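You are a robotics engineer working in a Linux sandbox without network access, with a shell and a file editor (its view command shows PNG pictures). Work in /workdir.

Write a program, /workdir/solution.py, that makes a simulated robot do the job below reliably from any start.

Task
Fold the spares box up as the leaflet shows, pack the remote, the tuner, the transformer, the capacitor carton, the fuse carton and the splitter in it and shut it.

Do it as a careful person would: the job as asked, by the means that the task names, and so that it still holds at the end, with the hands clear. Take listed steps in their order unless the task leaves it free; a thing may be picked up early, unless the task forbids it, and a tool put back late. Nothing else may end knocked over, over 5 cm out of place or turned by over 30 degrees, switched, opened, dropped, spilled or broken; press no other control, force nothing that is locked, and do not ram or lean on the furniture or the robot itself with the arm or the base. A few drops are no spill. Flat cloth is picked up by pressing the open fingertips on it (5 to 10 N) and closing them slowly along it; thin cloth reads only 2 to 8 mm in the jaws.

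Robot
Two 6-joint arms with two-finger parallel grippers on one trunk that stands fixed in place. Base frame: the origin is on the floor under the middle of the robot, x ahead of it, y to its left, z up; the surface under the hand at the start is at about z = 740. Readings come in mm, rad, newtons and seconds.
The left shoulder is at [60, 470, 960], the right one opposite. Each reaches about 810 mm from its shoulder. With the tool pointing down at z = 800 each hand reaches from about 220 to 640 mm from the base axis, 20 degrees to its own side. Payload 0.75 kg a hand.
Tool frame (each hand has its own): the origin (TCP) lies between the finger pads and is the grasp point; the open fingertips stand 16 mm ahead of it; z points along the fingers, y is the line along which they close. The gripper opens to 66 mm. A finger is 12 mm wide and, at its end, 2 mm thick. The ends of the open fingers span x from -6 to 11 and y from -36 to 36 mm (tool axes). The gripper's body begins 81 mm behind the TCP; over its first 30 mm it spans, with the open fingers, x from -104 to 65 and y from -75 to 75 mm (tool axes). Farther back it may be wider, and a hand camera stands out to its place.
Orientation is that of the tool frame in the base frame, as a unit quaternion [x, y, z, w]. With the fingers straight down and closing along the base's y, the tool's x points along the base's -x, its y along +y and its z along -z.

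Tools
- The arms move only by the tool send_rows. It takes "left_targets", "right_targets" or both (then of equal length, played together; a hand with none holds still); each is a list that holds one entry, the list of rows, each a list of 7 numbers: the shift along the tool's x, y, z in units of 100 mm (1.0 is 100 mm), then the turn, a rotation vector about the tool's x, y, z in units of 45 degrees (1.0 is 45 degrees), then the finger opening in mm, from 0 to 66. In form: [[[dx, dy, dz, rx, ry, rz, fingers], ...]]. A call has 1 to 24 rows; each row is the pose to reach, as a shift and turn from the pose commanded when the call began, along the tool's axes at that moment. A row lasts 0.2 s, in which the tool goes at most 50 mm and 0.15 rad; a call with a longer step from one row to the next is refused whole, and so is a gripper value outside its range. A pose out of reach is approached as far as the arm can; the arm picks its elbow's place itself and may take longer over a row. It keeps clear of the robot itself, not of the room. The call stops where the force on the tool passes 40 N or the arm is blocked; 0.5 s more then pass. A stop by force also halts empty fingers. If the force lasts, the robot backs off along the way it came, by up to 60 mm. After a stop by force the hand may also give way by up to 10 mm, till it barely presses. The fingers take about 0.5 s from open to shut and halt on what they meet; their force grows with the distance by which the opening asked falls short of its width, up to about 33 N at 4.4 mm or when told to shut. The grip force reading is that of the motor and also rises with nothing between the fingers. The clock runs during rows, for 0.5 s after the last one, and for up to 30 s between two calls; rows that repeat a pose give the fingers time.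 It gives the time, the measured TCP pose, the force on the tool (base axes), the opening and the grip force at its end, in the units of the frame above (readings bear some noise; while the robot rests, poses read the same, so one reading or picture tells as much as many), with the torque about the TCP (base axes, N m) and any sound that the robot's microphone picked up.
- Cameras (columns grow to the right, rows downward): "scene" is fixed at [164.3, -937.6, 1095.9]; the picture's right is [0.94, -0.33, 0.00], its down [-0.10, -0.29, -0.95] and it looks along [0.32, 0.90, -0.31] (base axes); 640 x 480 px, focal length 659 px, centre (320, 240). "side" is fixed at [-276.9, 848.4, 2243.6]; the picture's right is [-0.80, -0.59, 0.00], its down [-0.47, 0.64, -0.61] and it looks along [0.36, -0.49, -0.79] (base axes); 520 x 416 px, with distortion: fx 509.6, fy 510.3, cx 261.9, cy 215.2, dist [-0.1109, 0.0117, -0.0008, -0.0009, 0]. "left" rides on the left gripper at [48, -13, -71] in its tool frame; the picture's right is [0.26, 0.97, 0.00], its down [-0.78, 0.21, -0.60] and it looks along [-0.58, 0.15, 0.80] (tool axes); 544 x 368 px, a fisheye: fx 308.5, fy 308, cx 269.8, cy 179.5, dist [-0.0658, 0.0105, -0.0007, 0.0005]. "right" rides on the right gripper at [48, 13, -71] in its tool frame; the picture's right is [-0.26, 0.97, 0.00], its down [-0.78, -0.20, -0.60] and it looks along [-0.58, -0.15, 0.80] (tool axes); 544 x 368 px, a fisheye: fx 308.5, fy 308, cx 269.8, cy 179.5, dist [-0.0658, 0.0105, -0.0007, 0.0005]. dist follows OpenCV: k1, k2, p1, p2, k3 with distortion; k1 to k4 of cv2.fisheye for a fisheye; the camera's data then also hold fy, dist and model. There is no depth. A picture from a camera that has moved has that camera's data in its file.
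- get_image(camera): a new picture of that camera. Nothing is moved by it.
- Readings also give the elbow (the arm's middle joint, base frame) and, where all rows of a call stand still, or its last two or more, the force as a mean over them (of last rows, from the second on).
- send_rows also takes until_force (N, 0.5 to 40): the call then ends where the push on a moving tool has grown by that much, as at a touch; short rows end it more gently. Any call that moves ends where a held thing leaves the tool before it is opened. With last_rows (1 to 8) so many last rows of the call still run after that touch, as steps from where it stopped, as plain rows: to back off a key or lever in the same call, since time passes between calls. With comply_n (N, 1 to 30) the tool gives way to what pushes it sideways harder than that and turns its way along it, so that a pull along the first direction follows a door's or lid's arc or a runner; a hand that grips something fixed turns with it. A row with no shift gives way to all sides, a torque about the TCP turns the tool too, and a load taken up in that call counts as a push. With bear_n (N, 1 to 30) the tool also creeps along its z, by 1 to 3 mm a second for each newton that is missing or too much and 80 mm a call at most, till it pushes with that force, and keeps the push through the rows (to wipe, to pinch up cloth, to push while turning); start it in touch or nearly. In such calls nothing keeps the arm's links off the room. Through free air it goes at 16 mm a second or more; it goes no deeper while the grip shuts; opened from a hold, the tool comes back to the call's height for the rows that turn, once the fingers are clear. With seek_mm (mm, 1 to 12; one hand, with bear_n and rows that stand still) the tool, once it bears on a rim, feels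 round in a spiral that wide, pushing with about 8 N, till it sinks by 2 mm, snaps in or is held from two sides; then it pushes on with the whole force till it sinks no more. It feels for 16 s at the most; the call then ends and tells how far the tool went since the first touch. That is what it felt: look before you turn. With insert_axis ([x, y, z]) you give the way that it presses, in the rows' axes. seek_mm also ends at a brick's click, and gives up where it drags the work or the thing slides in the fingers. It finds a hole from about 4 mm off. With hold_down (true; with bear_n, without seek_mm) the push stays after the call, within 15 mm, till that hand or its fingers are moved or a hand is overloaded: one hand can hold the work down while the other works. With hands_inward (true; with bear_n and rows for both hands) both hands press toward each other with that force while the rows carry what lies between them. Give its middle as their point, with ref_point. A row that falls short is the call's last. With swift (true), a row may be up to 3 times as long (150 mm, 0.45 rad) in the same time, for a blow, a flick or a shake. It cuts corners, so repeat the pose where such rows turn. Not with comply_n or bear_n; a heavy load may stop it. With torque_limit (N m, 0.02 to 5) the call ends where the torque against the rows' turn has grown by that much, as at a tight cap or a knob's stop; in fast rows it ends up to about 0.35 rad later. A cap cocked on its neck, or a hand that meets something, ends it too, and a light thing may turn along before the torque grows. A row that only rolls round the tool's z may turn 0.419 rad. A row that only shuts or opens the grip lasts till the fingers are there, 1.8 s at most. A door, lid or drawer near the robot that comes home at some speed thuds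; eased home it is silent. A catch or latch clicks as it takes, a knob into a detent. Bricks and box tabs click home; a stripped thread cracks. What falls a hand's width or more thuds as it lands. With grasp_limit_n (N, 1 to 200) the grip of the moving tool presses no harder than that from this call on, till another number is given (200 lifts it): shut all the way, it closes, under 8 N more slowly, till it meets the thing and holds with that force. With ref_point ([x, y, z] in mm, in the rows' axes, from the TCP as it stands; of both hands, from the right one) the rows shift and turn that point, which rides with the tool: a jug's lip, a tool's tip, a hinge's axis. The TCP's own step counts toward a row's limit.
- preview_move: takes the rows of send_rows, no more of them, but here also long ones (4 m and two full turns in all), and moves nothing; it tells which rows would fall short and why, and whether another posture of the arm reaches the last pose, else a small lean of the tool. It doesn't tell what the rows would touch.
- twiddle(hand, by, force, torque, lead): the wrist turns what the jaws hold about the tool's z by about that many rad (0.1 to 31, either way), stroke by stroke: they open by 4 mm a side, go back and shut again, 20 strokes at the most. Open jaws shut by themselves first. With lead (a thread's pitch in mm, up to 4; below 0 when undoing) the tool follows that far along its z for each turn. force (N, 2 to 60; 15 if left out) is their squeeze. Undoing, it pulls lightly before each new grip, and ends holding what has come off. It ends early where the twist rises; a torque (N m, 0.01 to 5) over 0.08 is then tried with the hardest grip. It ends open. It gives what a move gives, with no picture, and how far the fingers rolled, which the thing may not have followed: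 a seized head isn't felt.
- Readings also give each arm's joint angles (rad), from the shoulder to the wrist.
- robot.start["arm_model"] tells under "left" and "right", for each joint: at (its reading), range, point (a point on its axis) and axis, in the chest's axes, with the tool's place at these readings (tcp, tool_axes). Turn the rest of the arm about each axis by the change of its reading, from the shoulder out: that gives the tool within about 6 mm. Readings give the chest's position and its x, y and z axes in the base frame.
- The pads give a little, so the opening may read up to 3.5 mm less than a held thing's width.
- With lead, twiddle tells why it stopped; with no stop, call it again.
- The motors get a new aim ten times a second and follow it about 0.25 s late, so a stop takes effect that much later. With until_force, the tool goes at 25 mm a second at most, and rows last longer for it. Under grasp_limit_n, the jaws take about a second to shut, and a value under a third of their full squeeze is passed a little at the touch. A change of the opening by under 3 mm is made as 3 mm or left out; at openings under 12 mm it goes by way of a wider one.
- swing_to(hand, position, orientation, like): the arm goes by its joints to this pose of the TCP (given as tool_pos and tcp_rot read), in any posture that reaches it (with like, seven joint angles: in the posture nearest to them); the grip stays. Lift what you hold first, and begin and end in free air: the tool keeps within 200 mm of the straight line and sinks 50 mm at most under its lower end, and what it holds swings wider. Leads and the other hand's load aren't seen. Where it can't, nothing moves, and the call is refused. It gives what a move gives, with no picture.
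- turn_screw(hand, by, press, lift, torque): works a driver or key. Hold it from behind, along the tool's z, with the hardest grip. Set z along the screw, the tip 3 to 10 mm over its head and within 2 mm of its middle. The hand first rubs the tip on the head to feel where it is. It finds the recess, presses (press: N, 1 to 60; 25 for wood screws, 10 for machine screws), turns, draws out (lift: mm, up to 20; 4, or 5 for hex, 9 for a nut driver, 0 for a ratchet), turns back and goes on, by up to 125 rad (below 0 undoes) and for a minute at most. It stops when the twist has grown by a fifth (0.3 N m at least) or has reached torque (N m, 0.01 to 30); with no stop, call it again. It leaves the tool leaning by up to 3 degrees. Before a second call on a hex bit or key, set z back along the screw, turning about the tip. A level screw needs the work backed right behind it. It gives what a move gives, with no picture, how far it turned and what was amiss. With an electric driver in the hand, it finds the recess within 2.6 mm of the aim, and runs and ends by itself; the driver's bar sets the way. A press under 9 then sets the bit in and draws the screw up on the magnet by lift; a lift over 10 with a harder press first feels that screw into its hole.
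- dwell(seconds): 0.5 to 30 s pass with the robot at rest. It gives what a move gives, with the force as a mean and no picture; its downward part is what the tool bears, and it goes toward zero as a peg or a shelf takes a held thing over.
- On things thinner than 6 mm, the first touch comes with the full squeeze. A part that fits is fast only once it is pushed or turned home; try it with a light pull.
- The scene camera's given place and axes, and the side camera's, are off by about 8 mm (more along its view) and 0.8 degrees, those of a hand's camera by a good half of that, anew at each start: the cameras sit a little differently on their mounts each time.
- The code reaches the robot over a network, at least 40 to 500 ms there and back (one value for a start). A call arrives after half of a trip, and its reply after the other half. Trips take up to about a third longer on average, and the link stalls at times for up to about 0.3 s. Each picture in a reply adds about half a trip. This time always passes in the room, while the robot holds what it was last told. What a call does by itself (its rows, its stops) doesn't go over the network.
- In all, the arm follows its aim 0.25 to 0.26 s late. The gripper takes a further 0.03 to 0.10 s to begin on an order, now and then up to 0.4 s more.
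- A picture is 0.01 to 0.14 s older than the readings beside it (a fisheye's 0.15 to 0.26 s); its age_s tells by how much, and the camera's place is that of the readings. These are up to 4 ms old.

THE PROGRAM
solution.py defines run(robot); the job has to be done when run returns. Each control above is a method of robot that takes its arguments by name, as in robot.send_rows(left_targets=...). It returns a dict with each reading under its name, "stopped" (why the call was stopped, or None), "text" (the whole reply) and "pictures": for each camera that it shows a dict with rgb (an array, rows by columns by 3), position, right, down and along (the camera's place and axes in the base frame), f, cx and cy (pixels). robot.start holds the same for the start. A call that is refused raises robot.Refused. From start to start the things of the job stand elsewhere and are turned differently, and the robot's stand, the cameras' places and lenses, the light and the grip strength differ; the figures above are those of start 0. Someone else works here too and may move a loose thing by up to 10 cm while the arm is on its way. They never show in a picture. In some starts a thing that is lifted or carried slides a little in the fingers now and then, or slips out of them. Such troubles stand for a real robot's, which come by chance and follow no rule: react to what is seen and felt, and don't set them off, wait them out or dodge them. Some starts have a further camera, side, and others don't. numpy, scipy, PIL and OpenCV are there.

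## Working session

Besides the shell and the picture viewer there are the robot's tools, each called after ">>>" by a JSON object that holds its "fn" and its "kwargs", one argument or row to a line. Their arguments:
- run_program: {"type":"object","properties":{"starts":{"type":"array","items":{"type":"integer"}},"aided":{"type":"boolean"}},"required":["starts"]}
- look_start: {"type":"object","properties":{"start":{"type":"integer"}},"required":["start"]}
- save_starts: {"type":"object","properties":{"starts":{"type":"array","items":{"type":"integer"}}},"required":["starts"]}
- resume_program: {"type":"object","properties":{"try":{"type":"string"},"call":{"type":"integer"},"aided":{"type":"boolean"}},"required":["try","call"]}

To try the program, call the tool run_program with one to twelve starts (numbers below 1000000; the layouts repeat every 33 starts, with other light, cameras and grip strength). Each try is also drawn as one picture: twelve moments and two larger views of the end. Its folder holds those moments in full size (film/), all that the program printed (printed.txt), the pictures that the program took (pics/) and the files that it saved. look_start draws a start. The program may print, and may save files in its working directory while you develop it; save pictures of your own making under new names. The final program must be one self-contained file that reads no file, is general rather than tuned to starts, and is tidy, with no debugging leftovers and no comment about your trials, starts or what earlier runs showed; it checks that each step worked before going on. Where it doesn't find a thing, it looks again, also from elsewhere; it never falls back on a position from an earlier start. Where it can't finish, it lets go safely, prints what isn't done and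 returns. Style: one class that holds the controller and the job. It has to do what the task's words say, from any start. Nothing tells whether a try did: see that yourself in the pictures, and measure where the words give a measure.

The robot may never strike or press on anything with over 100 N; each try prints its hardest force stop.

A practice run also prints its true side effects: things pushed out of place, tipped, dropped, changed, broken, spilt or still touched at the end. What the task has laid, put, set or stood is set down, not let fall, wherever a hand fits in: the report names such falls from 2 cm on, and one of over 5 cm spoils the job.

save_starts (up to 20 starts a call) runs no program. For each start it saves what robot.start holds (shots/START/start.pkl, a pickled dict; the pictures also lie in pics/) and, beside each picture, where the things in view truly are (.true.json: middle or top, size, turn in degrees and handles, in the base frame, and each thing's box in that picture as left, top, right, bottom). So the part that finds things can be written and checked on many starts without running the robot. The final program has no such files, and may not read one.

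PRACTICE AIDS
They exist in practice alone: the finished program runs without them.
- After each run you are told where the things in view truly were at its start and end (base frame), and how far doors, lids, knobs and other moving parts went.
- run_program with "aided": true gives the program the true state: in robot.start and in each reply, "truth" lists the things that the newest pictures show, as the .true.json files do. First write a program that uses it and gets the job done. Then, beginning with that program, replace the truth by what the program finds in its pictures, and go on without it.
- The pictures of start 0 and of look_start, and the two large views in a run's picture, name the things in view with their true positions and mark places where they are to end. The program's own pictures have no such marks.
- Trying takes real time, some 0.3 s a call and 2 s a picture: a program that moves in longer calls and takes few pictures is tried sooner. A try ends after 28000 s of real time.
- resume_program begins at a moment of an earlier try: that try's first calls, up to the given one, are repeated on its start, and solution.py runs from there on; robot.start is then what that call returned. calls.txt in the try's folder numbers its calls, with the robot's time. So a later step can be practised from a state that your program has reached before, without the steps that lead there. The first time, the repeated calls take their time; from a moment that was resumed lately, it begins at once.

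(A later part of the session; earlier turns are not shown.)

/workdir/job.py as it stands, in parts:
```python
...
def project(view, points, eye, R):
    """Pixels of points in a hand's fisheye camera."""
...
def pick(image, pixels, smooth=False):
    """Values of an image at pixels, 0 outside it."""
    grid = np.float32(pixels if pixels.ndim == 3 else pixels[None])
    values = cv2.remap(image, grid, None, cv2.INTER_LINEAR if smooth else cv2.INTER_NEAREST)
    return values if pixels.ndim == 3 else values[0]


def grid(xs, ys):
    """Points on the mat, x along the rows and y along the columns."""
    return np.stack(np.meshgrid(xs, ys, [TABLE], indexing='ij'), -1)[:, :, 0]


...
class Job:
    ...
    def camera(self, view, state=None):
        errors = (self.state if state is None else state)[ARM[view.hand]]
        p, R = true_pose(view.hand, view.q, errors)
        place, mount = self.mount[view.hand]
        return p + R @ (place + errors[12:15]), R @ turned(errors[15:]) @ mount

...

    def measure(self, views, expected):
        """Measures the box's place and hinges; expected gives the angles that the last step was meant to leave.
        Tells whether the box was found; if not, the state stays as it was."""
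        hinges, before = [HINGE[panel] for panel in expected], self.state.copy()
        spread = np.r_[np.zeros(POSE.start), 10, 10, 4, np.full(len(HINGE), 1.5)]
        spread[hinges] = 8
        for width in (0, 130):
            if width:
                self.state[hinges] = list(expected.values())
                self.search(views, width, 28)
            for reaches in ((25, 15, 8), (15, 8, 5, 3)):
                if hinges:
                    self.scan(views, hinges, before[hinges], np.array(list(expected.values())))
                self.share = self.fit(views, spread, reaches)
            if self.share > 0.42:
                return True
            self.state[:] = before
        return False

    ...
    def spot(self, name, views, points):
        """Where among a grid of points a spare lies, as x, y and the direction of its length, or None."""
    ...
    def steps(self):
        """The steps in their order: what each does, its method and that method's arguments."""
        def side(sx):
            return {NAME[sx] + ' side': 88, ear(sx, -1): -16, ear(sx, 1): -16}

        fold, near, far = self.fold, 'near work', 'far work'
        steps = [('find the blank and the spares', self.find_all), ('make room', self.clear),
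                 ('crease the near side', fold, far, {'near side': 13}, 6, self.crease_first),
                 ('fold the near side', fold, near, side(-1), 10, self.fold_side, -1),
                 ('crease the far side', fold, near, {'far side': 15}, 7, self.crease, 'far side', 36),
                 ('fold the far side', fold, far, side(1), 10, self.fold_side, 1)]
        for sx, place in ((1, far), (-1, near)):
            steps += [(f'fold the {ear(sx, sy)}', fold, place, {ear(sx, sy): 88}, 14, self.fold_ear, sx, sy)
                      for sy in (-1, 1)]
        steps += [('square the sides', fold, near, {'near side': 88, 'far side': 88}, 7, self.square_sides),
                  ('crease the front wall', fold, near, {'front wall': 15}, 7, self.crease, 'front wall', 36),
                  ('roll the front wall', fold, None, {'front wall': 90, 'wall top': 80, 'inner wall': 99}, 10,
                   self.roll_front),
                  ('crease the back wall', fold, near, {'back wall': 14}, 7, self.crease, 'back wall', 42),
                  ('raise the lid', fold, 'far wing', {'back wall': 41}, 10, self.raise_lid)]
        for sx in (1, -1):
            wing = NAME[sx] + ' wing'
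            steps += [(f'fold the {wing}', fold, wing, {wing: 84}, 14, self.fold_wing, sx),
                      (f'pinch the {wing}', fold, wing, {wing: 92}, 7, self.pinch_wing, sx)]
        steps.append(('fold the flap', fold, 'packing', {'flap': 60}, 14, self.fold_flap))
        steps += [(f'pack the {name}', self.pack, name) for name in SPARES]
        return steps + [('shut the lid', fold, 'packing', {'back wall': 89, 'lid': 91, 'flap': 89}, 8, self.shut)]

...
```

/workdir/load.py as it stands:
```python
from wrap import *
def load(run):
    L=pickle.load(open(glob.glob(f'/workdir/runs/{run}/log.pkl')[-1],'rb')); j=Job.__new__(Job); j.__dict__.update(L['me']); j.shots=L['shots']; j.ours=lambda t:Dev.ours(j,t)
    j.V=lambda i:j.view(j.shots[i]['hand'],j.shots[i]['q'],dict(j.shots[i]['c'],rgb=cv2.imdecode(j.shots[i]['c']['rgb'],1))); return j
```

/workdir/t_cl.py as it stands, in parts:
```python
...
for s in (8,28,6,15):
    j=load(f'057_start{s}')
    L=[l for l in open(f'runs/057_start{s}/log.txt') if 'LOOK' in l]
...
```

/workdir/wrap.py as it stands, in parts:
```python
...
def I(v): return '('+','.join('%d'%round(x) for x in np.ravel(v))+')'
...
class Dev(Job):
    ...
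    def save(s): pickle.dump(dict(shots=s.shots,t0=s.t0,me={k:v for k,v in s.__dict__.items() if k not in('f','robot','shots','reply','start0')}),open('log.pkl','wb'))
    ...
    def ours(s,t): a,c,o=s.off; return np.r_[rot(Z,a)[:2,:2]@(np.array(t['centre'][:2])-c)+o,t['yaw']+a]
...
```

```bash
cd /workdir && for d in runs/05[027]_start*; do r=$(basename $d); n=$(grep -m1 share $d/log.txt | sed -E 's/.*mat ([0-9]+).*/\1/'); [ "$n" -ge 230 ] 2>/dev/null && echo "$r near $n: $(./lg $r | grep -E "LOOK (crease|fold) the near side" | sed -E 's/.*side [0-9.]+ //; s/err \[[^]]*\]//' | cut -c1-32 | tr '\n' ' ')"; done; ./lg 057_start18 | awk '/KEPT make room/{f=1} f{print} /KEPT crease the near/{exit}' | tail -14 | cut -c1-150; python - <<'E'
from PIL import Image
im=[Image.open('/workdir/runs/057_start11/film/'+f).convert('RGB') for f in ('00_0s.png','03_370s.png')]
W=Image.new('RGB',(sum(i.width for i in im),im[0].height)); W.paste(im[0],(0,0)); W.paste(im[1],(im[0].width,0)); W.save('/workdir/v/m.png'); print(W.size)
E
```

```text
050_start5 near 248: 
052_start5 near 248: (401,-53,4)  (398,-53,3)  (394,-54,3)  (393,-54,2)  (389,-53,4)  *ns=15/15 (399,-57,1)  (400,-56,0)  *ns=85/83 *nfe=-8/- 
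057_start11 near 256: (436,-87,-9)  (423,-74,-8)  (404,-63,-4)  (396,-60,-3)  (395,-60,-2)  *ns=11/12 (395,-60,-3)  *ns=83/84 *nfe=-1/ 
057_start4 near 240: (399,-52,4)  (394,-53,3)  (393,-53,2)  (390,-54,2)  (390,-54,3)  *ns=15/14 (395,-56,1)  (398,-54,-2)  *ns=82/80 *nfe=-0/ 
057_start9 near 244: (439,-34,-1)  (406,-50,-1)  (391,-54,-1)  (392,-54,0)  *ns=14/13 (400,-55,0)  (398,-55,0)  *ns=87/85 *nfe=-16/ 
90 m l (-5,299,91) e(4,-1,1) g0 r (74,-178,90) e(1,1,0) g0
91 m l (-24,229,289) e(1,-1,-1) g66 r (-22,-189,287) e(3,1,-3) g66
94 LOOK crease the near side 0.95 (382,-56,-2) err [0.6 -0.5 0. ]
95 m l (-127,-21,93) e(2,-1,3) g0 r (171,-20,86) e(0,0,-4) g66
96 m l (-126,-21,18) e(3,-1,2) g0 r (173,-19,11) e(2,1,-2) g66
97 m l (-129,-15,1) e(0,5,-1) g0 r (171,-21,0) e(1,-1,0) g66 Fl(0,8,26)/(-7,18,33)
98 m r (166,-24,0) e(1,-4,0) g66 Fl(-1,7,26)/(-8,19,33)
99 m r (93,-25,187) e(-1,-5,-1) g66 l (-130,-15,1) e(-1,5,-1) g0
101 m r (152,-15,14) e(-12,5,-5) g66 l (-128,-18,2) e(1,2,-1) g0
102 m r (174,-21,14) e(-2,-1,-1) g66
103 m l (-128,-22,93) e(1,-2,3) g0 r (175,-20,91) e(-2,0,1) g66
105 m l (-27,231,289) e(-2,1,-1) g66 r (-28,-190,289) e(-3,0,-1) g66
108 LOOK crease the near side 0.94 (384,-59,-2) err [0.6 -0.4 0. ] *ns=8/10
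109 KEPT crease the near side t=199
(1280, 400)
```

View /workdir/v/m.png

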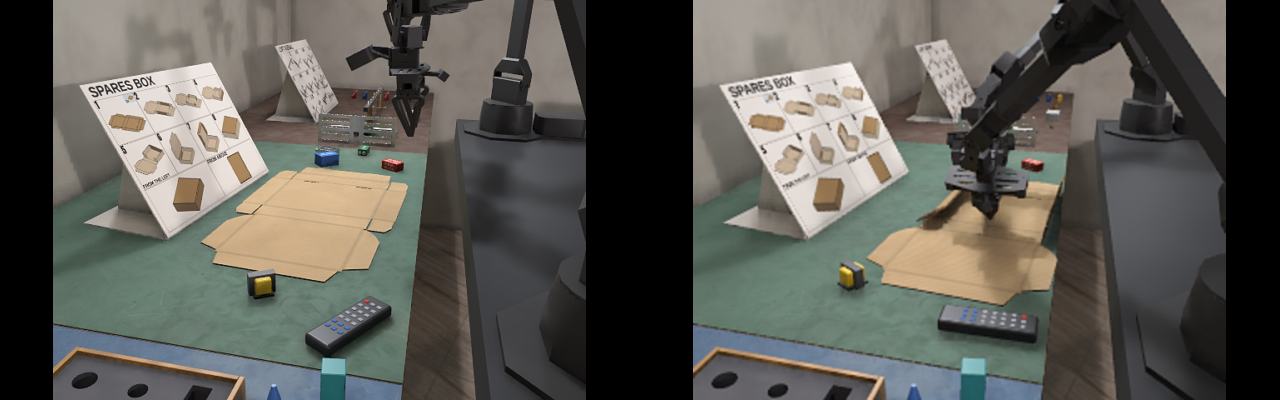

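```bash
cd /workdir && cat > t_pack2.py <<'E'
from load import *
import collections
R=collections.defaultdict(list)
for s in (4,6,7,8,9,10,11,15,17,18,28,31):
    j=load(f'057_start{s}'); idx=[i for i,x in enumerate(j.shots) if 'after' in x and (x['tag'].startswith('pack') or x['tag']=='fold the flap' and x['expected'])]
    for i in idx:
        j.state=j.shots[i]['after']; V=[j.V(i-1),j.V(i)]; tag=j.shots[i]['tag']; names=list(SPARES); k=names.index(tag[9:]) if tag.startswith('pack') else -1
        for m in (k,k+1):
            if not 0<=m<6: continue
            sp=SPARES[names[m]]
            pts=grid(np.linspace(-.4,.4,9)*sp.length+sp.place[0],np.linspace(-.4,.4,7)*sp.width+sp.place[1])-TABLE*Z+sp.height*Z
            pts=pts@rot(Z,j.state[38]).T+[*j.state[36:38],TABLE]
            kinds=[pick(v.kind,project(v,pts,*j.camera(v))) for v in V]
            R[names[m],m==k].append([[np.isin(x,(MAT,THING)).mean(),(x==UNSEEN).mean()] for x in kinds])
for k,v in sorted(R.items()):
    v=np.array(v); print('%-18s %-5s'%k,'left',*['%2d'%x for x in v[:,0,0]*99],'| right',*['%2d'%x for x in v[:,1,0]*99],'unseen',v[:,:,1].max(0))
E
python t_pack2.py
```

```text
capacitor carton   False left  0  0  0  0  0  0  0  0  0  0  0  0 | right  0  0  0  0  0  0  0  0  0  0  0  0 unseen [0. 0.]
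capacitor carton   True  left 99 99 99 99 99 99 99 99 99 99 99 99 | right 99 99 99 99 99 99 99 99 99 99 99 99 unseen [0. 0.]
fuse carton        False left  0  0  0  0  0  0  0  0  7  0  0  7 | right  4  6  0  0  0  0  0  1  6  0  1  3 unseen [0. 0.]
fuse carton        True  left 99 99 99 99 99 99 99 99 99 99 99 99 | right 99 99 99 99 99 99 99 99 99 99 99 99 unseen [0. 0.]
remote             False left  0  0  0  0  0  0  0  0  0  0  0  0 | right  0  0  0  0  0  0  0  0  0  0  0  0 unseen [0. 0.]
remote             True  left 99 99 99 99 99 99 99 99 99 99 99 99 | right 99 99 99 99 99 99 99 99 99 99 99 99 unseen [0. 0.]
splitter           False left  0  0  0  0  0  0  0  0  0  0  0  0 | right  0  0  0  0  0  0  0  0  0  0  0  0 unseen [0. 0.]
splitter           True  left 97 95 99 99 99 99 92 99 95 99 97 97 | right 99 92 95 97 95 97 91 97 92 99 97 94 unseen [0. 0.]
transformer        False left  0  0  0  0  0  0  0  0  0  0  0  0 | right  0  0  0  0  0  0  0  0  0  0  0  0 unseen [0. 0.]
transformer        True  left 61 66 61 62 64 61 67 55 55 64 62 72 | right 69 73 80 70 75 62 72 73 66 78 80 75 unseen [0. 0.]
tuner              False left  0  0  0  0  0  0  0  0  0  0  0  0 | right  0  0  0  0  0  0  0  0  0  0  0  0 unseen [0. 0.]
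tuner              True  left 99 99 99 99 99 99 99 99 99 99 99 99 | right 99 99 99 99 99 99 97 99 99 99 99 99 unseen [0. 0.]
```

```bash
cd /workdir && for r in runs/05[27]_start*; do b=$(basename $r); ./lg $b | awk -v b=$b '/TROUBLE (the .* fingers|stopped.*left the tool)/{ if (tag ~ /SEEN/) {print b, p2; print "    ", p1; print "    ", $0; n=1} } /SEEN/{ if(n){print "    ", $0; n=0} } /SEEN|LOOK/{tag=$0} !/!!/{p2=p1; p1=$0}' | cut -c1-120; done | grep -v splitter | head -70
```

```text
052_start18 541 m r (-149,-327,77) e(0,0,0) g60
     542 m r (-149,-327,76) e(0,0,0) g0
     542 TROUBLE the tuner is not in the fingers
     549 SEEN tuner (229,-358,27) err (2,3,-3) True
052_start18 552 m r (-150,-325,77) e(0,0,0) g59
     553 m r (-151,-324,77) e(0,0,0) g0
     553 TROUBLE the tuner is not in the fingers
     560 SEEN tuner (228,-358,27) err (2,3,-3) True
052_start18 563 m r (-152,-327,78) e(0,0,0) g60
     564 m r (-152,-326,77) e(0,0,0) g0
     564 TROUBLE the tuner is not in the fingers
     571 SEEN tuner (227,-358,27) err (1,3,-3) True
052_start18 574 m r (-149,-325,76) e(0,0,0) g60
     575 m r (-151,-326,75) e(0,0,0) g0
     575 TROUBLE the tuner is not in the fingers
     582 SEEN tuner (228,-359,27) err (1,2,-3) True
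052_start18 585 m r (-149,-325,77) e(0,0,0) g60
     586 m r (-150,-325,76) e(0,0,0) g0
     586 TROUBLE the tuner is not in the fingers
     593 SEEN tuner (230,-359,30) err (3,2,0) True
052_start18 596 m r (-149,-326,75) e(0,0,0) g59
     597 m r (-150,-327,75) e(0,0,0) g0
     597 TROUBLE the tuner is not in the fingers
     604 SEEN tuner (228,-358,27) err (2,3,-3) True
052_start18 607 m r (-149,-326,76) e(0,0,0) g59
     608 m r (-149,-324,76) e(0,0,0) g0
     608 TROUBLE the tuner is not in the fingers
     615 SEEN tuner (229,-358,27) err (2,3,-3) True
052_start18 618 m r (-149,-325,76) e(0,0,0) g60
     619 m r (-151,-324,74) e(0,0,0) g0
     619 TROUBLE the tuner is not in the fingers
052_start2 673 m r (-6,-515,38) e(-1,1,-1) g24
     674 m r (-6,-514,82) e(0,1,-3) g24
     675 TROUBLE stopped in row 16 (right hand): the held thing left the tool; the commanded pose is now the measured on
052_start26 85 m l (186,420,0) e(-5,-1,-4) g56
     86 m l (188,420,0) e(-3,-1,-4) g0
     86 TROUBLE the transformer is not in the fingers
     93 SEEN transformer (509,237,3) err (-1,2,0) False
052_start27 84 m r (-165,-237,4) e(-1,0,0) g47
     85 m r (-167,-237,3) e(-2,1,-1) g0
057_start11 85 m l (-13,407,4) e(0,0,0) g56
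     86 m l (-16,408,2) e(-2,1,-2) g0
     86 TROUBLE the transformer is not in the fingers
     93 SEEN transformer (543,275,39) err (3,0,-4) False
057_start11 100 m l (56,390,3) e(1,-1,-1) g56
     101 m l (56,391,3) e(1,0,-1) g31
     102 TROUBLE stopped in row 3 (left hand): the held thing left the tool; the commanded pose is now the measured one
     109 SEEN transformer (543,275,48) err (3,0,6) True
057_start31 655 m r (-155,-310,53) e(0,0,0) g48
     656 m r (-155,-310,52) e(0,0,0) g0
057_start31 674 m r (-152,-311,39) e(0,0,0) g48
     675 m r (-153,-311,38) e(0,0,0) g0
057_start31 694 m r (-157,-309,49) e(0,0,0) g48
     695 m r (-157,-308,49) e(0,0,0) g0
057_start6 577 m r (-17,-307,4) e(0,-1,0) g57
     578 m r (-18,-308,3) e(0,-2,-1) g0
     578 TROUBLE the capacitor carton is not in the fingers
     585 SEEN capacitor carton (408,-296,6) err (8,-3,6) False
057_start7 570 m l (12,380,3) e(0,1,-1) g31
     571 m l (13,378,37) e(1,-1,-2) g32
     572 TROUBLE stopped in row 1 (left hand): the held thing left the tool; the commanded pose is now the measured one
     580 SEEN transformer (388,352,54) err (2,1,2) True
```

```bash
cd /workdir && ./lg 052_start2 | grep -E "^(66[6-9]|6[7-9][0-9]) " | cut -c1-130 | head -36; sed -n 671,677p runs/052_start2/calls.txt; sed -n 99,103p runs/057_start11/calls.txt;  sed -n 569,573p runs/057_start7/calls.txt; ./lg 057_start7 | grep -E "^(56[5-9]|57[0-9]) " | cut -c1-110
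```

```text
666 m r (-19,-533,151) e(-1,1,1) g66
668 SEEN splitter (354,-550,45) err (-3,3,-2) True
668 . splitter 1.9 right
669 m r (-5,-515,62) e(1,0,3) g48
670 m r (-3,-515,42) e(2,1,3) g48
671 m r (-6,-515,3) e(0,1,-1) g48
672 m r (-6,-514,3) e(0,1,-1) g24
673 m r (-6,-515,38) e(-1,1,-1) g24
674 m r (-6,-514,82) e(0,1,-3) g24
675 !! stopped in row 16 (right hand): the held thing left the tool; the commanded pose is now the measured one stopped in row 16 
675 TROUBLE stopped in row 16 (right hand): the held thing left the tool; the commanded pose is now the measured one
677 m r (35,-63,102) e(-1,1,1) g12
678 m r (37,-60,153) e(1,4,12) g12
678 . splitter 29.0 right
679 m r (37,-61,153) e(1,3,12) g12
680 m r (22,-79,161) e(4,3,11) g65
682 SEEN splitter (388,-161,-12) err (2,4,-19) False
682 . splitter 13.5 right
683 m r (20,-79,161) e(2,2,11) g65
684 m r (1,-119,160) e(2,2,10) g65
686 SEEN splitter (382,-163,6) err (-4,2,-1) True
686 . splitter 9.3 right
687 m r (22,-124,71) e(3,4,10) g47
688 m r (22,-123,50) e(4,5,9) g47
689 m r (18,-131,9) e(0,-3,2) g47
690 m r (19,-130,7) e(0,-2,1) g25
691 m r (20,-130,43) e(1,-2,1) g25
692 m r (21,-130,87) e(2,-2,1) g25
693 m r (33,-44,86) e(-2,1,1) g25
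694 m r (33,-45,65) e(-2,0,1) g25
695 m r (33,-44,20) e(-2,1,2) g25
696 m r (34,-45,11) e(-1,0,6) g24
697 m r (34,-46,9) e(-1,-1,2) g35
698 m r (35,-44,70) e(0,1,1) g35
699 m r (35,-44,86) e(0,1,0) g35
671 1286.1 s send_rows
672 1288.2 s send_rows
673 1289.6 s send_rows
674 1290.9 s send_rows
675 1295.4 s send_rows
676 1297.3 s dwell
677 1298.8 s send_rows
99 171.2 s send_rows
100 172.6 s send_rows
101 174.4 s send_rows
102 175.7 s send_rows
103 177.3 s dwell
569 981.6 s send_rows
570 983.6 s send_rows
571 984.9 s send_rows
572 985.7 s send_rows
573 987.4 s dwell
566 SEEN transformer (380,344,42) err (2,0,11) True
566 . transformer 2.4 left
567 m l (14,377,58) e(2,-2,-1) g56
568 m l (13,379,39) e(1,-1,0) g56
569 m l (12,379,4) e(0,0,0) g56
570 m l (12,380,3) e(0,1,-1) g31
571 m l (13,378,37) e(1,-1,-2) g32
572 !! stopped in row 1 (left hand): the held thing left the tool; the commanded pose is now the measured one 
572 TROUBLE stopped in row 1 (left hand): the held thing left the tool; the commanded pose is now the measured
574 m l (16,381,63) e(0,0,0) g12
575 m l (15,381,101) e(-1,0,-1) g12
575 . transformer 2.4 left
576 m l (16,381,200) e(-1,0,-2) g12
577 m l (-2,365,200) e(0,1,-2) g66
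578 m l (-3,366,149) e(-1,1,-1) g66
```

```bash
cd /workdir && cat > t_pack3.py <<'E'
from load import *
np.set_printoptions(precision=2)
tiles=[]
for s in (4,6,7,8,9,10,11,15,17,18,28,31):
    j=load(f'057_start{s}'); i=[i for i,x in enumerate(j.shots) if 'after' in x and x['tag']=='pack the splitter'][-1]
    j.state=j.shots[i]['after']; v=j.V(i); T=j.shots[i]['all']; o=j.ours(T['splitter'])
    pts=(grid(np.linspace(-20,20,9),np.linspace(-8,8,5))-TABLE*Z)@rot(Z,o[2]).T+[o[0],o[1],TABLE+20]
    px=project(v,pts,*j.camera(v)); k=pick(v.kind,px); t=pick(v.tint,px)
    G=grid(*(c+np.arange(-150,151,2) for c in o[:2])); f=j.spot('splitter',[v],G)
    # the same on the mat, close up
    m=[i for i,x in enumerate(j.shots) if 'after' not in x and x['tag']=='pack the splitter'][0]; w=j.V(m); o2=j.ours(j.shots[m]['truth']['splitter'])
    pts=(grid(np.linspace(-20,20,9),np.linspace(-8,8,5))-TABLE*Z)@rot(Z,o2[2]).T+[o2[0],o2[1],TABLE+18]; p2=project(w,pts,*j.camera(w))
    print(s,'mat %.2f thing %.2f'%((k==MAT).mean(),(k==THING).mean()),np.median(t,(0,1)),None if f is None else I(f-o),'| on mat: thing %.2f'%(pick(w.kind,p2)==THING).mean(),np.median(pick(w.tint,p2),(0,1)))
    if len(tiles)<4:
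        c=px.mean((0,1)).astype(int); sl=np.s_[max(c[1]-50,0):max(c[1]-50,0)+100,c[0]-70:c[0]+70]
        tiles.append(np.vstack([v.lens['rgb'][sl],np.uint8([[0,0,0],[0,150,0],[200,150,80],[255,255,255]])[v.kind[sl]]]))
cv2.imwrite('v/m.png',cv2.resize(np.hstack(tiles),None,fx=2,fy=2,interpolation=0)[...,::-1])
E
python t_pack3.py
```

```text
4 mat 0.20 thing 0.80 [-0.12 -0.11  0.01] (-2,4,-178) | on mat: thing 0.80 [-0.14 -0.09  0.09]
6 mat 0.18 thing 0.82 [-0.15 -0.12  0.09] (4,4,1) | on mat: thing 0.78 [-0.19 -0.1  -0.01]
7 mat 0.22 thing 0.78 [-0.14 -0.12  0.03] (-2,4,179) | on mat: thing 0.60 [-0.1  -0.08  0.17]
8 mat 0.20 thing 0.80 [-0.15 -0.12  0.05] (-2,4,-179) | on mat: thing 0.67 [-0.13 -0.08  0.13]
9 mat 0.20 thing 0.80 [-0.13 -0.11  0.06] (-4,6,-180) | on mat: thing 0.73 [-0.15 -0.09  0.09]
10 mat 0.16 thing 0.84 [-0.17 -0.13  0.05] (-2,2,182) | on mat: thing 0.69 [-0.12 -0.09 -0.08]
11 mat 0.16 thing 0.84 [-0.17 -0.13  0.02] (0,2,183) | on mat: thing 0.76 [-0.14 -0.09  0.16]
15 mat 0.22 thing 0.78 [-0.17 -0.13  0.04] (-2,4,-179) | on mat: thing 0.58 [-0.13 -0.08  0.09]
17 mat 0.18 thing 0.82 [-0.18 -0.13  0.06] (4,2,3) | on mat: thing 0.71 [-0.12 -0.09  0.13]
18 mat 0.24 thing 0.76 [-0.15 -0.12  0.03] (-2,4,180) | on mat: thing 0.44 [-0.08 -0.07 -0.04]
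28 mat 0.18 thing 0.82 [-0.15 -0.13  0.05] (4,4,4) | on mat: thing 0.44 [-0.09 -0.05  0.18]
31 mat 0.24 thing 0.76 [-0.17 -0.14  0.07] (-4,2,180) | on mat: thing 0.87 [-0.26 -0.17 -0.05]
```

View /workdir/v/m.png

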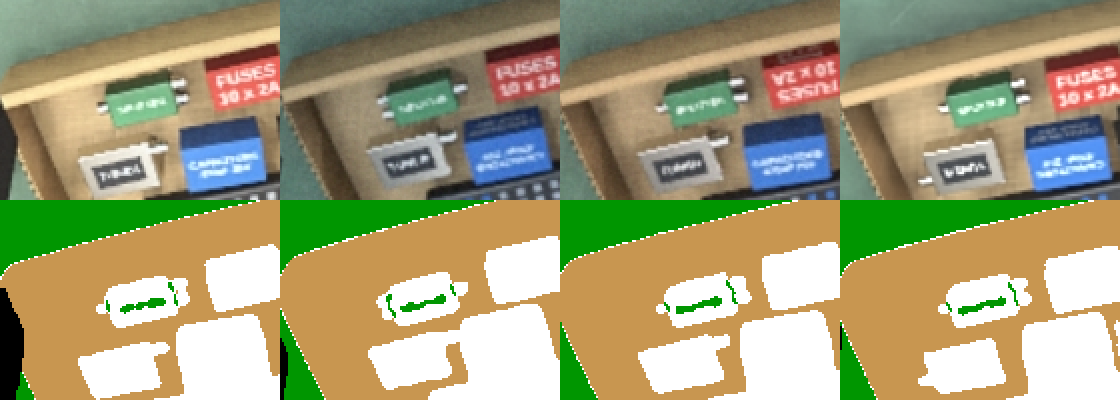

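```bash
cd /workdir && wc -l src/*.py && cat src/a_head.py src/b_motion.py
```

```text
  293 src/a_head.py
  182 src/b_motion.py
  180 src/c_vision.py
   59 src/d_map.py
   89 src/e_work.py
  156 src/f_tray.py
  136 src/g_lid.py
  178 src/h_spares.py
   82 src/z_run.py
 1355 total
"""Folds the spares box from its flat blank, packs the six spares in it and shuts it.

Lengths are in mm, forces in N, joint angles in rad and all other angles in degrees. The box frame has its origin on
the mat under the middle of the base, X across the box (away from the robot) and Y toward the lid.
"""
import re
from collections import namedtuple
from contextlib import suppress
from itertools import product

import cv2
import numpy as np
from scipy.spatial.transform import Rotation

X, Y, Z = np.eye(3)
TABLE = 740.0
SIDE = {'left': 1, 'right': -1}
OTHER = {'left': 'right', 'right': 'left'}


class Trouble(Exception):
    """A move was stopped or cannot be made, or a step did not work."""


# ---------------------------------------------------------------- vectors and turns

def sin(angle):
    return np.sin(np.radians(angle))


def cos(angle):
    return np.cos(np.radians(angle))


def unit(v):
    return v / (np.linalg.norm(v, axis=-1, keepdims=True) + 1e-12)


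def turned(rotvec):
    return cv2.Rodrigues(np.asarray(rotvec, float))[0]


def rot(axis, angle):
    return turned(axis * np.radians(angle))


def rotvec(matrix):
    return Rotation.from_matrix(matrix).as_rotvec()


def axes(z, y):
    """Tool axes with the fingers along z, closing along y."""
    z = unit(z)
    y = unit(y - z * (y @ z))
    return np.c_[np.cross(y, z), y, z]


def down(hand, heading=0, inward=0, ahead=0):
    """Tool axes with the fingers down. The camera looks ahead at heading 0 and toward the other arm at 90; the
    fingers lean toward the other arm by inward and away from the robot by ahead."""
    return rot(Y, -ahead) @ rot(X, -SIDE[hand] * inward) @ rot(Z, -SIDE[hand] * heading) @ rot(Y, 180)


# ---------------------------------------------------------------- arms

UPPER_ARM, FOREARM, HAND, CRANK = np.hypot(300, 60), 300.0, 199.6, np.arctan2(60, 300)
JOINT_LOW = np.array([-3.05, -1.81, 0.25, -3.05, -1.83, -3.05])
JOINT_HIGH = np.array([3.05, 1.22, 3.1, 3.05, 2.19, 3.05])
STIFFNESS = np.array([92, 300, 190, 55, 100, 15]) * 1e3
GIVE = np.array([2.2, 2.2, 0.67])  # of a hand over the bench, in mm for each newton
# Expected errors of an arm: joint zeros, shift and tilt of its foot, shift and tilt of its camera.
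ARM_SPREAD = np.repeat([0.02, 0.01, 0.01, 0.05, 0.05, 0.05, 6, 0.006, 3, 0.005], [1] * 6 + [3] * 4)
TIP, TIP_OUTER, TIP_INNER = (4.4, 0, 16), (9.3, 0, 16), (-0.5, 0, 16)
FINGER = np.array([(x, y, 16 - u) for u in range(61) for x in (-0.5 - 0.21 * u, 9.3 + 0.35 * u)
                   for y in (33 + 0.09 * u, 35.1 + 0.42 * u)])
# Balls that together enclose the gripper: centre in the tool frame and radius.
BALLS = np.array([(x, s * y, z, radius) for s in (1, -1) for x, y, z, radius in (
    (3, 34, 11, 7), (1, 32, -41, 32), (-1, 42, -88, 36), (48, 23, -77, 9), (-85, 0, -115, 31))])

# A waypoint: the tool point `at` is at p with axes R and the given opening, and pushes with `push`.
Way = namedtuple('Way', 'p R grip push at', defaults=(66, np.zeros(3), np.zeros(3)))


def way(p, R, grip, push=(0, 0, 0), at=TIP):
    return Way(np.array(p, float), R, grip, np.array(push, float), np.array(at, float))


def raised(waypoint, height):
    return waypoint._replace(p=waypoint.p + height * Z, push=np.zeros(3))


def pin(hand, x, y, force, inward=30, ahead=0):
    """The shut fingertips pressing on flat card."""
    return way((x, y, CARD), down(hand, 90, inward, ahead), 0, -force * Z, TIP_OUTER)


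def jaw(R, sx, x=TIP_OUTER[0]):
    """The inside of the open fingertip that stands toward sx along X."""
    return np.array([x, 33 * np.sign(R[0, 1] * sx), 16])


def shoulder(hand):
    return np.array([60, 470 * SIDE[hand], 960.0])


def forward(hand, q):
    """Place and axes of the tool, and a point on and the direction of each joint's axis."""
    s = -SIDE[hand]
    swing = turned(Z * s * q[0])
    fore = swing @ turned(Y * (q[1] + q[2]))
    twist = fore @ turned(Z * s * q[3])
    R = twist @ turned(Y * q[4]) @ turned(Z * s * q[5])
    elbow = shoulder(hand) + swing @ turned(Y * (q[1] + CRANK))[:, 2] * UPPER_ARM
    wrist = elbow + fore[:, 2] * FOREARM
    pivots = np.array([shoulder(hand)] * 2 + [elbow] + [wrist] * 3)
    return wrist + R[:, 2] * HAND, R, pivots, np.array(
        [s * Z, swing[:, 1], swing[:, 1], s * fore[:, 2], twist[:, 1], s * R[:, 2]])


def inverse(hand, p, R):
    """Joint angles for a tool pose, or None where it is out of reach."""
    s = -SIDE[hand]
    w = p - R[:, 2] * HAND - shoulder(hand)
    bend = (w @ w - UPPER_ARM ** 2 - FOREARM ** 2) / (2 * UPPER_ARM * FOREARM)
    if abs(bend) > 1:
        return None
    swing, bend = np.arctan2(w[1], w[0]), np.arccos(bend)
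    lift = np.arctan2(np.hypot(*w[:2]), w[2]) - np.arctan2(FOREARM * np.sin(bend), UPPER_ARM + FOREARM * np.cos(bend))
    M = (turned(Z * swing) @ turned(Y * (lift + bend))).T @ R
    q = np.array([s * swing, lift - CRANK, bend + CRANK, s * np.arctan2(M[1, 2], M[0, 2]),
                  np.arccos(np.clip(M[2, 2], -1, 1)), s * np.arctan2(M[2, 1], -M[2, 0])])
    return q if (q > JOINT_LOW).all() and (q < JOINT_HIGH).all() else None


def led(hand, q, sense, push=(0, 0, 0)):
    """The pose to command for the joints to be at q against gravity, friction (in the sense of motion) and a push."""
    p, _, pivots, directions = forward(hand, q)
    upper, fore, tool = np.diff([*pivots[1:4], p], axis=0) @ np.cross(directions[1], Z) / 300
    load1, load2 = upper + 0.65 * fore + 0.2 * tool, fore + 0.3 * tool
    sag = np.array([0, 18.8 * load1, 5.5 * load2, 0, 8.6 * tool, 0])
    friction = np.array([4.0, 2.6 + 8.0 * abs(load1), 4.0 + 3.8 * abs(load2), 2.6, 1.2, 5.0])
    lead = (friction * sense - sag) / 1e3 + np.cross(directions, p - pivots) @ push / STIFFNESS
    return forward(hand, q + lead)[:2]


def clearance(hand, q):
    """How far the gripper stays from the robot's platform and from its arm's foot."""
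    p, R = forward(hand, q)[:2]
    x, y, z = (p + BALLS[:, :3] @ R.T).T
    platform, foot = (x - 175, z - 834), (np.hypot(x - 60, abs(y) - 470) - 103, z - 896)
    return (np.linalg.norm(np.maximum([platform, foot], 0), axis=1) - BALLS[:, 3]).min()


def true_pose(hand, q, errors):
    p, R = forward(hand, q + errors[:6])[:2]
    tilt = turned(errors[9:12])
    return shoulder(hand) + errors[6:9] + tilt @ (p - shoulder(hand)), tilt @ R


def project(view, points, eye, R):
    """Pixels of points in a hand's fisheye camera."""
    local = (points - eye) @ R
    radius = np.hypot(local[..., 0], local[..., 1]) + 1e-9
    t = np.arctan2(radius, local[..., 2])
    scale = t * np.polyval([*view.lens['dist'][::-1], 1], np.minimum(t * t, 2)) / radius
    return local[..., :2] * scale[..., None] * [view.lens['f'], view.lens['fy']] + [view.lens['cx'], view.lens['cy']]


def silhouette(view, pixels):
    """The part of a picture that the box covers, given the pixels of its rim's points."""
    covered = np.zeros_like(view.kind)
    for panel in range(len(PANELS)):
        cv2.fillPoly(covered, [np.int32(pixels[RIM_PANEL == panel] * 4)], 1, shift=2)
    return covered


def pick(image, pixels, smooth=False):
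    """Values of an image at pixels, 0 outside it."""
    grid = np.float32(pixels if pixels.ndim == 3 else pixels[None])
    values = cv2.remap(image, grid, None, cv2.INTER_LINEAR if smooth else cv2.INTER_NEAREST)
    return values if pixels.ndim == 3 else values[0]


def grid(xs, ys):
    """Points on the mat, x along the rows and y along the columns."""
    return np.stack(np.meshgrid(xs, ys, [TABLE], indexing='ij'), -1)[:, :, 0]


def within(points, x, y, turn, length, width):
    """Whether points lie over a rectangle."""
    return (abs(((points - [x, y, 0]) @ rot(Z, turn))[..., :2]) <= [length / 2, width / 2]).all(-1)


# A picture with the joint angles it was taken at, its redness, blueness and brightness relative to the mat's, an
# image in which card stands out against mat, how near each pixel is to a sharp edge, and what it shows.
View = namedtuple('View', 'hand q lens tint contrast sharp kind')
UNSEEN, MAT, CARDBOARD, THING = range(4)
MAT_TINT, GREY = np.array([-0.21, -0.11, 4.8]), np.array([0.19, 0.1, 0])
CELL = 4
BENCH = grid(np.arange(100, 760, CELL), np.arange(-760, 700, CELL))

# The spares in the order of packing: size of the body, redness, blueness and brightness, and place in the box.
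Spare = namedtuple('Spare', 'length width height colour place')
SPARES = {'remote': Spare(130, 42, 18, (-0.1, 0.2, -0.45), (0, 57)),
          'tuner': Spare(54, 38, 17, (0, -0.1, 0.15), (66, 1)),
          'transformer': Spare(40, 34, 30, (0.1, -0.65, -0.12), (-72, 1)),
          'capacitor carton': Spare(55, 36, 30, (-0.55, 0.55, 0), (-8, 1)),
          'fuse carton': Spare(50, 30, 22, (0.8, -0.05, 0.12), (-35, -45)),
          'splitter': Spare(52, 26, 20, (-0.62, -0.35, 0.05), (35, -45))}


# ---------------------------------------------------------------- the box

CARD = 2.6
NAME = {-1: 'near', 1: 'far'}


def ear(sx, sy):
    return f"{NAME[sx]} {'back' if sy > 0 else 'front'} ear"


def after(angle, *groups):
    """The groups of rising angles without the angles up to this one."""
    return [[a for a in group if a > angle] for group in groups if group[-1] > angle]


def mirrored(corners):
    return corners + [(-x, y) for x, y in corners[::-1]]


def panels():
    """Each panel of the flat blank: parent, direction away from its hinge, the hinge's distance and the outline."""
    table = {
        'base': (None, Y, 0, mirrored([(116.5, -91.6), (116.5, 91.6)])),
        'front wall': ('base', -Y, 91.6, mirrored([(117.5, -91.6), (117.5, -139.7)])),
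        'wall top': ('front wall', -Y, 139.7, mirrored([(114.2, -139.7), (114, -146.3)])),
        'inner wall': ('wall top', -Y, 146.3, mirrored(
            [(114, -146.3), (111.2, -191.2), (82.3, -191.2), (80.7, -194.2), (49, -194.2), (47.3, -191.2)])),
        'back wall': ('base', Y, 91.6, mirrored([(116.8, 91.6), (116.8, 139.6)])),
        'lid': ('back wall', Y, 139.6, mirrored([(112.5, 139.6), (112.5, 312.5)])),
        'flap': ('lid', Y, 312.5, mirrored([(107.7, 312.5), (96.3, 352.3)]))}
    for sx, name in NAME.items():
        for part, parent, away, hinge, corners in (
                ('side', 'base', sx * X, 116.5, [(116.5, -88.3), (164.5, -88.3), (164.5, 88.3), (116.5, 88.3)]),
                ('front ear', name + ' side', -Y, 88.3,
                 [(120, -88.3), (120, -147.2), (152.7, -147.2), (162.7, -127.3), (162.7, -88.3)]),
                ('back ear', name + ' side', Y, 88.3,
                 [(119.5, 88.3), (119.5, 144.2), (153, 144.2), (162.7, 124.3), (162.7, 88.3)]),
                ('wing', 'lid', sx * X, 112, [(112.5, 145.7), (119, 147.3), (128.3, 152.7), (136.3, 161.7),
                                              (144.7, 175), (152.3, 190), (152.3, 290.3), (112.5, 306)])):
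            table[f'{name} {part}'] = (parent, away, hinge, [(sx * x, y) for x, y in corners])
    return table


def rim_points():
    """Points round all panels of the flat blank: place, outward normal, panel, and whether clear of a corner."""
    rows = []
    for panel, (*_, corners) in enumerate(PANELS.values()):
        corners = np.c_[corners, np.full(len(corners), CARD / 2)]
        sense = np.sign(cv2.contourArea(np.float32(corners[:, :2]), True))
        for a, b in zip(corners, np.roll(corners, -1, 0)):
            for k, p in enumerate(np.linspace(a, b, int(np.linalg.norm(b - a) / 5) + 1, endpoint=False)):
                rows.append((p, sense * np.cross(unit(b - a), Z), panel, k > 0))
    return map(np.array, zip(*rows))


PANELS = panels()
RIM, RIM_NORMAL, RIM_PANEL, RIM_PLAIN = rim_points()
# The state: both arms' errors, the box's x, y and turn, and the angle of each hinge.
ARM = {'left': slice(0, 18), 'right': slice(18, 36)}
POSE = slice(36, 39)
HINGE = {name: 39 + k for k, name in enumerate(list(PANELS)[1:])}
STATE_SIZE = 39 + len(HINGE)


def lid_frame(wall, lid):
    """The lid's hinge, its direction away from that and its inward normal, at these angles of back wall and lid."""
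    return np.array([0, 91.6 + 48 * cos(wall), CARD / 2 + 48 * sin(wall)]), *rot(X, wall + lid).T[1:]


def folded_rim(state):
    """The rim's points in the base frame, with their outward normals and their panels' normals."""
    x, y, turn = state[POSE]
    frames = {'base': (rot(Z, turn), np.array([x, y, TABLE]))}
    for name, index in HINGE.items():
        parent, away, distance, _ = PANELS[name]
        R, origin = frames[parent]
        hinge, fold = away * distance + Z * CARD / 2, rot(np.cross(away, Z), state[index])
        frames[name] = R @ fold, origin + R @ (hinge - fold @ hinge)
    R, origin = (np.array(column)[RIM_PANEL] for column in zip(*frames.values()))
    return np.einsum('nij,nj->ni', R, RIM) + origin, np.einsum('nij,nj->ni', R, RIM_NORMAL), R[:, :, 2]


# Looks for the first survey: x, distance from the middle, z, and heading, inward and ahead as in down().
SURVEY = [(330, 200, 1000, 0, 10, -10), (310, 150, 930, -30, 40, 0), (490, 470, 1010, -75, 35, 15),
          (430, 460, 1050, -15, 15, -15), (280, 500, 1010, 50, -20, -15), (490, 490, 1040, 115, -20, 0),
          (400, 210, 920, 165, -15, 20), (450, -10, 900, 105, 40, -5), (310, 130, 890, 20, -5, -5)]
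OVERVIEW = [look for look in SURVEY if look[2] >= 1000]


class Job:
    """The controller of both arms, what they have seen, and the job."""

    def __init__(self, robot):
        self.robot = robot
        self.state = np.zeros(STATE_SIZE)
        self.state[POSE] = 390, -100, 0
        self.clicks, self.loaded = 0, False
        self.read(robot.start)
        self.aim, self.command, self.sense, self.mount, self.fingers, self.spares = {}, {}, {}, {}, {}, {}
        for hand in SIDE:
            p, R = self.reading[hand]
            lens = robot.start['pictures'][hand]
            self.mount[hand] = (R.T @ (lens['position'] - p),
                                turned(rotvec(R.T @ np.c_[lens['right'], lens['down'], lens['along']])))
            self.sense[hand] = np.zeros(6)
            self.command[hand] = p + [2, 0, 9], down(hand)
            self.aim[hand] = Way(p, R)

    # ------------------------------------------------------------ moving

    def read(self, reply):
        self.reply = reply
        self.clicks += str(reply.get('heard')).count('click')
        self.joints = {hand: np.delete(reply[hand + '_joint angles'], 2) for hand in SIDE}
        self.reading = {hand: (np.array(reply[hand + '_tool_pos']),
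                               Rotation.from_quat(reply[hand + '_tcp_rot']).as_matrix()) for hand in SIDE}

    def wait(self, seconds):
        self.read(self.robot.dwell(seconds=seconds))

    def pose(self, hand):
        return true_pose(hand, self.joints[hand], self.state[ARM[hand]])

    def tip(self, hand):
        """Where the point of the tool that was last aimed has got to."""
        p, R = self.pose(hand)
        return p + R @ self.aim[hand].at

    def opening(self, hand):
        return self.reply[hand + '_opening']

    def solve(self, hand, way):
        """Joint readings at which the hand truly is at the waypoint, or None where it is out of reach."""
        errors = self.state[ARM[hand]]
        tilt = turned(errors[9:12]).T
        p = shoulder(hand) + tilt @ (way.p - way.R @ way.at - shoulder(hand) - errors[6:9])
        q = inverse(hand, p, tilt @ way.R)
        return None if q is None else q - errors[:6]

    def joints_for(self, hand, way):
        q = self.solve(hand, way)
        if q is None:
            raise Trouble(f'the {hand} hand cannot reach {way.p.round()}')
        return q

    def samples(self, paths, speed, turn):
        """The waypoints of both hands, cut into steps of one row: for each row, hand -> waypoint."""
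        rows = [{hand: self.aim[hand] for hand in paths}]
        for i in range(max(map(len, paths.values()))):
            legs = {}
            for hand, path in paths.items():
                a, b = rows[-1][hand], path[min(i, len(path) - 1)]
                legs[hand] = a._replace(p=a.p + a.R @ np.subtract(b.at, a.at)), b, rotvec(a.R.T @ b.R)
            count = max(max(np.linalg.norm(b.p - a.p) / speed, np.degrees(np.linalg.norm(spin)) / turn)
                        for a, b, spin in legs.values())
            for u in np.linspace(0, 1, int(count) + 2)[1:]:
                rows.append({hand: b._replace(p=a.p + (b.p - a.p) * u, R=a.R @ turned(spin * u),
                                              push=a.push + (b.push - a.push) * u)
                             for hand, (a, b, spin) in legs.items()})
        return rows[1:]

    def commands(self, rows):
        """For each row, hand -> pose to command and waypoint; too long steps are split."""
        last = {hand: (self.command[hand], self.joints_for(hand, self.aim[hand])) for hand in rows[0]}
        for row in rows:
            legs = {}
            for hand, way in row.items():
                (p0, R0), q0 = last[hand]
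                q = self.joints_for(hand, way)
                self.sense[hand] = np.clip(self.sense[hand] + (q - q0) / 0.001, -1, 1)
                p, R = led(hand, q, self.sense[hand], way.push)
                legs[hand], last[hand] = (p0, R0, p - p0, rotvec(R0.T @ R)), ((p, R), q)
            count = max(max(np.linalg.norm(leg[2]) / 48, np.linalg.norm(leg[3]) / 0.145) for leg in legs.values())
            for u in np.linspace(0, 1, int(count) + 2)[1:]:
                yield {hand: ((p0 + shift * u, R0 @ turned(spin * u)), row[hand])
                       for hand, (p0, R0, shift, spin) in legs.items()}

    def send(self, rows):
        """Plays up to 24 rows of commands(). A stop is harmless where card slid off the fingers, or where the
        reading of a hand that holds the box down passed the limit; then it gives the number of that row."""
        targets = {}
        for hand in rows[0]:
            p0, R0 = self.command[hand]
            targets[hand + '_targets'] = [[
                np.r_[R0.T @ (p - p0) / 100, rotvec(R0.T @ R) / (np.pi / 4), way.grip].tolist()
                for (p, R), way in (row[hand] for row in rows)]]
        try:
            self.read(self.robot.send_rows(**targets))
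        except self.robot.Refused as refusal:
            raise Trouble(refusal) from refusal
        stopped = self.reply['stopped'] or ''
        harmless = ('left the tool' in stopped and not self.loaded or
                    any(f'{hand} hand): the force' in stopped and self.aim[hand].push[2] < -17 for hand in SIDE))
        last = int(re.search(r'\d+', stopped)[0]) if harmless else None
        for hand in rows[0]:
            self.command[hand], self.aim[hand] = rows[:last][-1][hand]
        for hand in SIDE:
            if stopped or any(key.startswith(hand + ' hand out of reach') for key in self.reply):
                self.command[hand] = led(hand, self.joints[hand], 0)
                if not harmless:
                    self.aim[hand] = Way(*self.pose(hand), self.aim[hand].grip)
        if stopped and not harmless:
            raise Trouble(stopped)
        return last

    def move(self, paths, speed=25, turn=6.5, hold=0, trim=False):
        """Plays hand -> waypoint(s) together at up to speed and turn per row, then stays for hold rows.
        With trim the hands end in free air, and what they are off by is made up for from then on."""
        paths = {hand: path if isinstance(path, list) else [path] for hand, path in paths.items()}
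        rows = self.samples(paths, speed, turn)
        rows, stops = list(self.commands(rows + rows[-1:] * hold)), 0
        while rows:
            last = self.send(rows[:24])
            stops += last is not None
            if stops > 5:
                self.aim = {hand: Way(*self.pose(hand), self.aim[hand].grip) for hand in SIDE}
                raise Trouble(self.reply['stopped'])
            rows = rows[24:] if last is None else list(self.commands(
                [self.aim | {hand: row[hand][1] for hand in row} for row in rows[last - 1:]]))
        for hand in paths if trim else ():
            self.command[hand] = led(hand, self.joints[hand], self.sense[hand])

    def travel(self, goals, speed=42, **options):
        """Goes through free air: the tool on a straight line, turning as it does when the joints go straight."""
        ends = {hand: [self.joints_for(hand, way) for way in (self.aim[hand], goal)] for hand, goal in goals.items()}
        shares = np.linspace(0, 1, int(max(abs(b - a).max() for a, b in ends.values()) / 0.12) + 2)[1:-1]
        paths = {}
        for hand, (a, b) in ends.items():
            errors, paths[hand] = self.state[ARM[hand]], []
            first, last = true_pose(hand, a, errors)[0], true_pose(hand, b, errors)[0]
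            for u in shares:
                swung = Way(*true_pose(hand, a + (b - a) * u, errors), goals[hand].grip)
                straight = swung._replace(p=first + (last - first) * u)
                q = self.solve(hand, straight)
                paths[hand].append(straight if q is not None and q[4] > 0.25 else swung)
            paths[hand].append(goals[hand])
        self.move(paths, speed, 8, **options)

    def rest(self, *hands):
        self.travel({hand: Way(np.array([330, 400 * SIDE[hand], 1030.0]), down(hand, 20)) for hand in hands})

    def airborne(self, hand, waypoint):
        """A waypoint in free air, leaning away from the shoulder as far as the reach needs."""
        axis = unit(np.cross(waypoint.p - shoulder(hand), Z))
        for lean in range(0, 60, 3):
            leaning = waypoint._replace(R=rot(axis, lean) @ waypoint.R, push=np.zeros(3))
            q = self.solve(hand, leaning)
            if q is not None and q[2] > 0.75 and q[1] < 1.05:
                return leaning
        return waypoint

    def lift(self, *hands):
        """Stops pushing sideways and goes straight up till the fingers are clear of the tray."""
        aims = {hand: self.aim[hand] for hand in hands}
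        self.move({hand: [aim._replace(push=aim.push * Z), raised(aim, max(TABLE + 90 - aim.p[2], 10))]
                   for hand, aim in aims.items()})

    def let_go(self, *hands):
        """Opens the fingers a little where they are and takes the hands up."""
        loose = {hand: way(self.tip(hand), self.aim[hand].R, min(self.opening(hand) + 12, 66), at=self.aim[hand].at)
                 for hand in hands}
        self.move(loose, hold=2)
        self.move({hand: self.airborne(hand, raised(w, max(TABLE + 90 - w.p[2], 40))) for hand, w in loose.items()}, 12)
```

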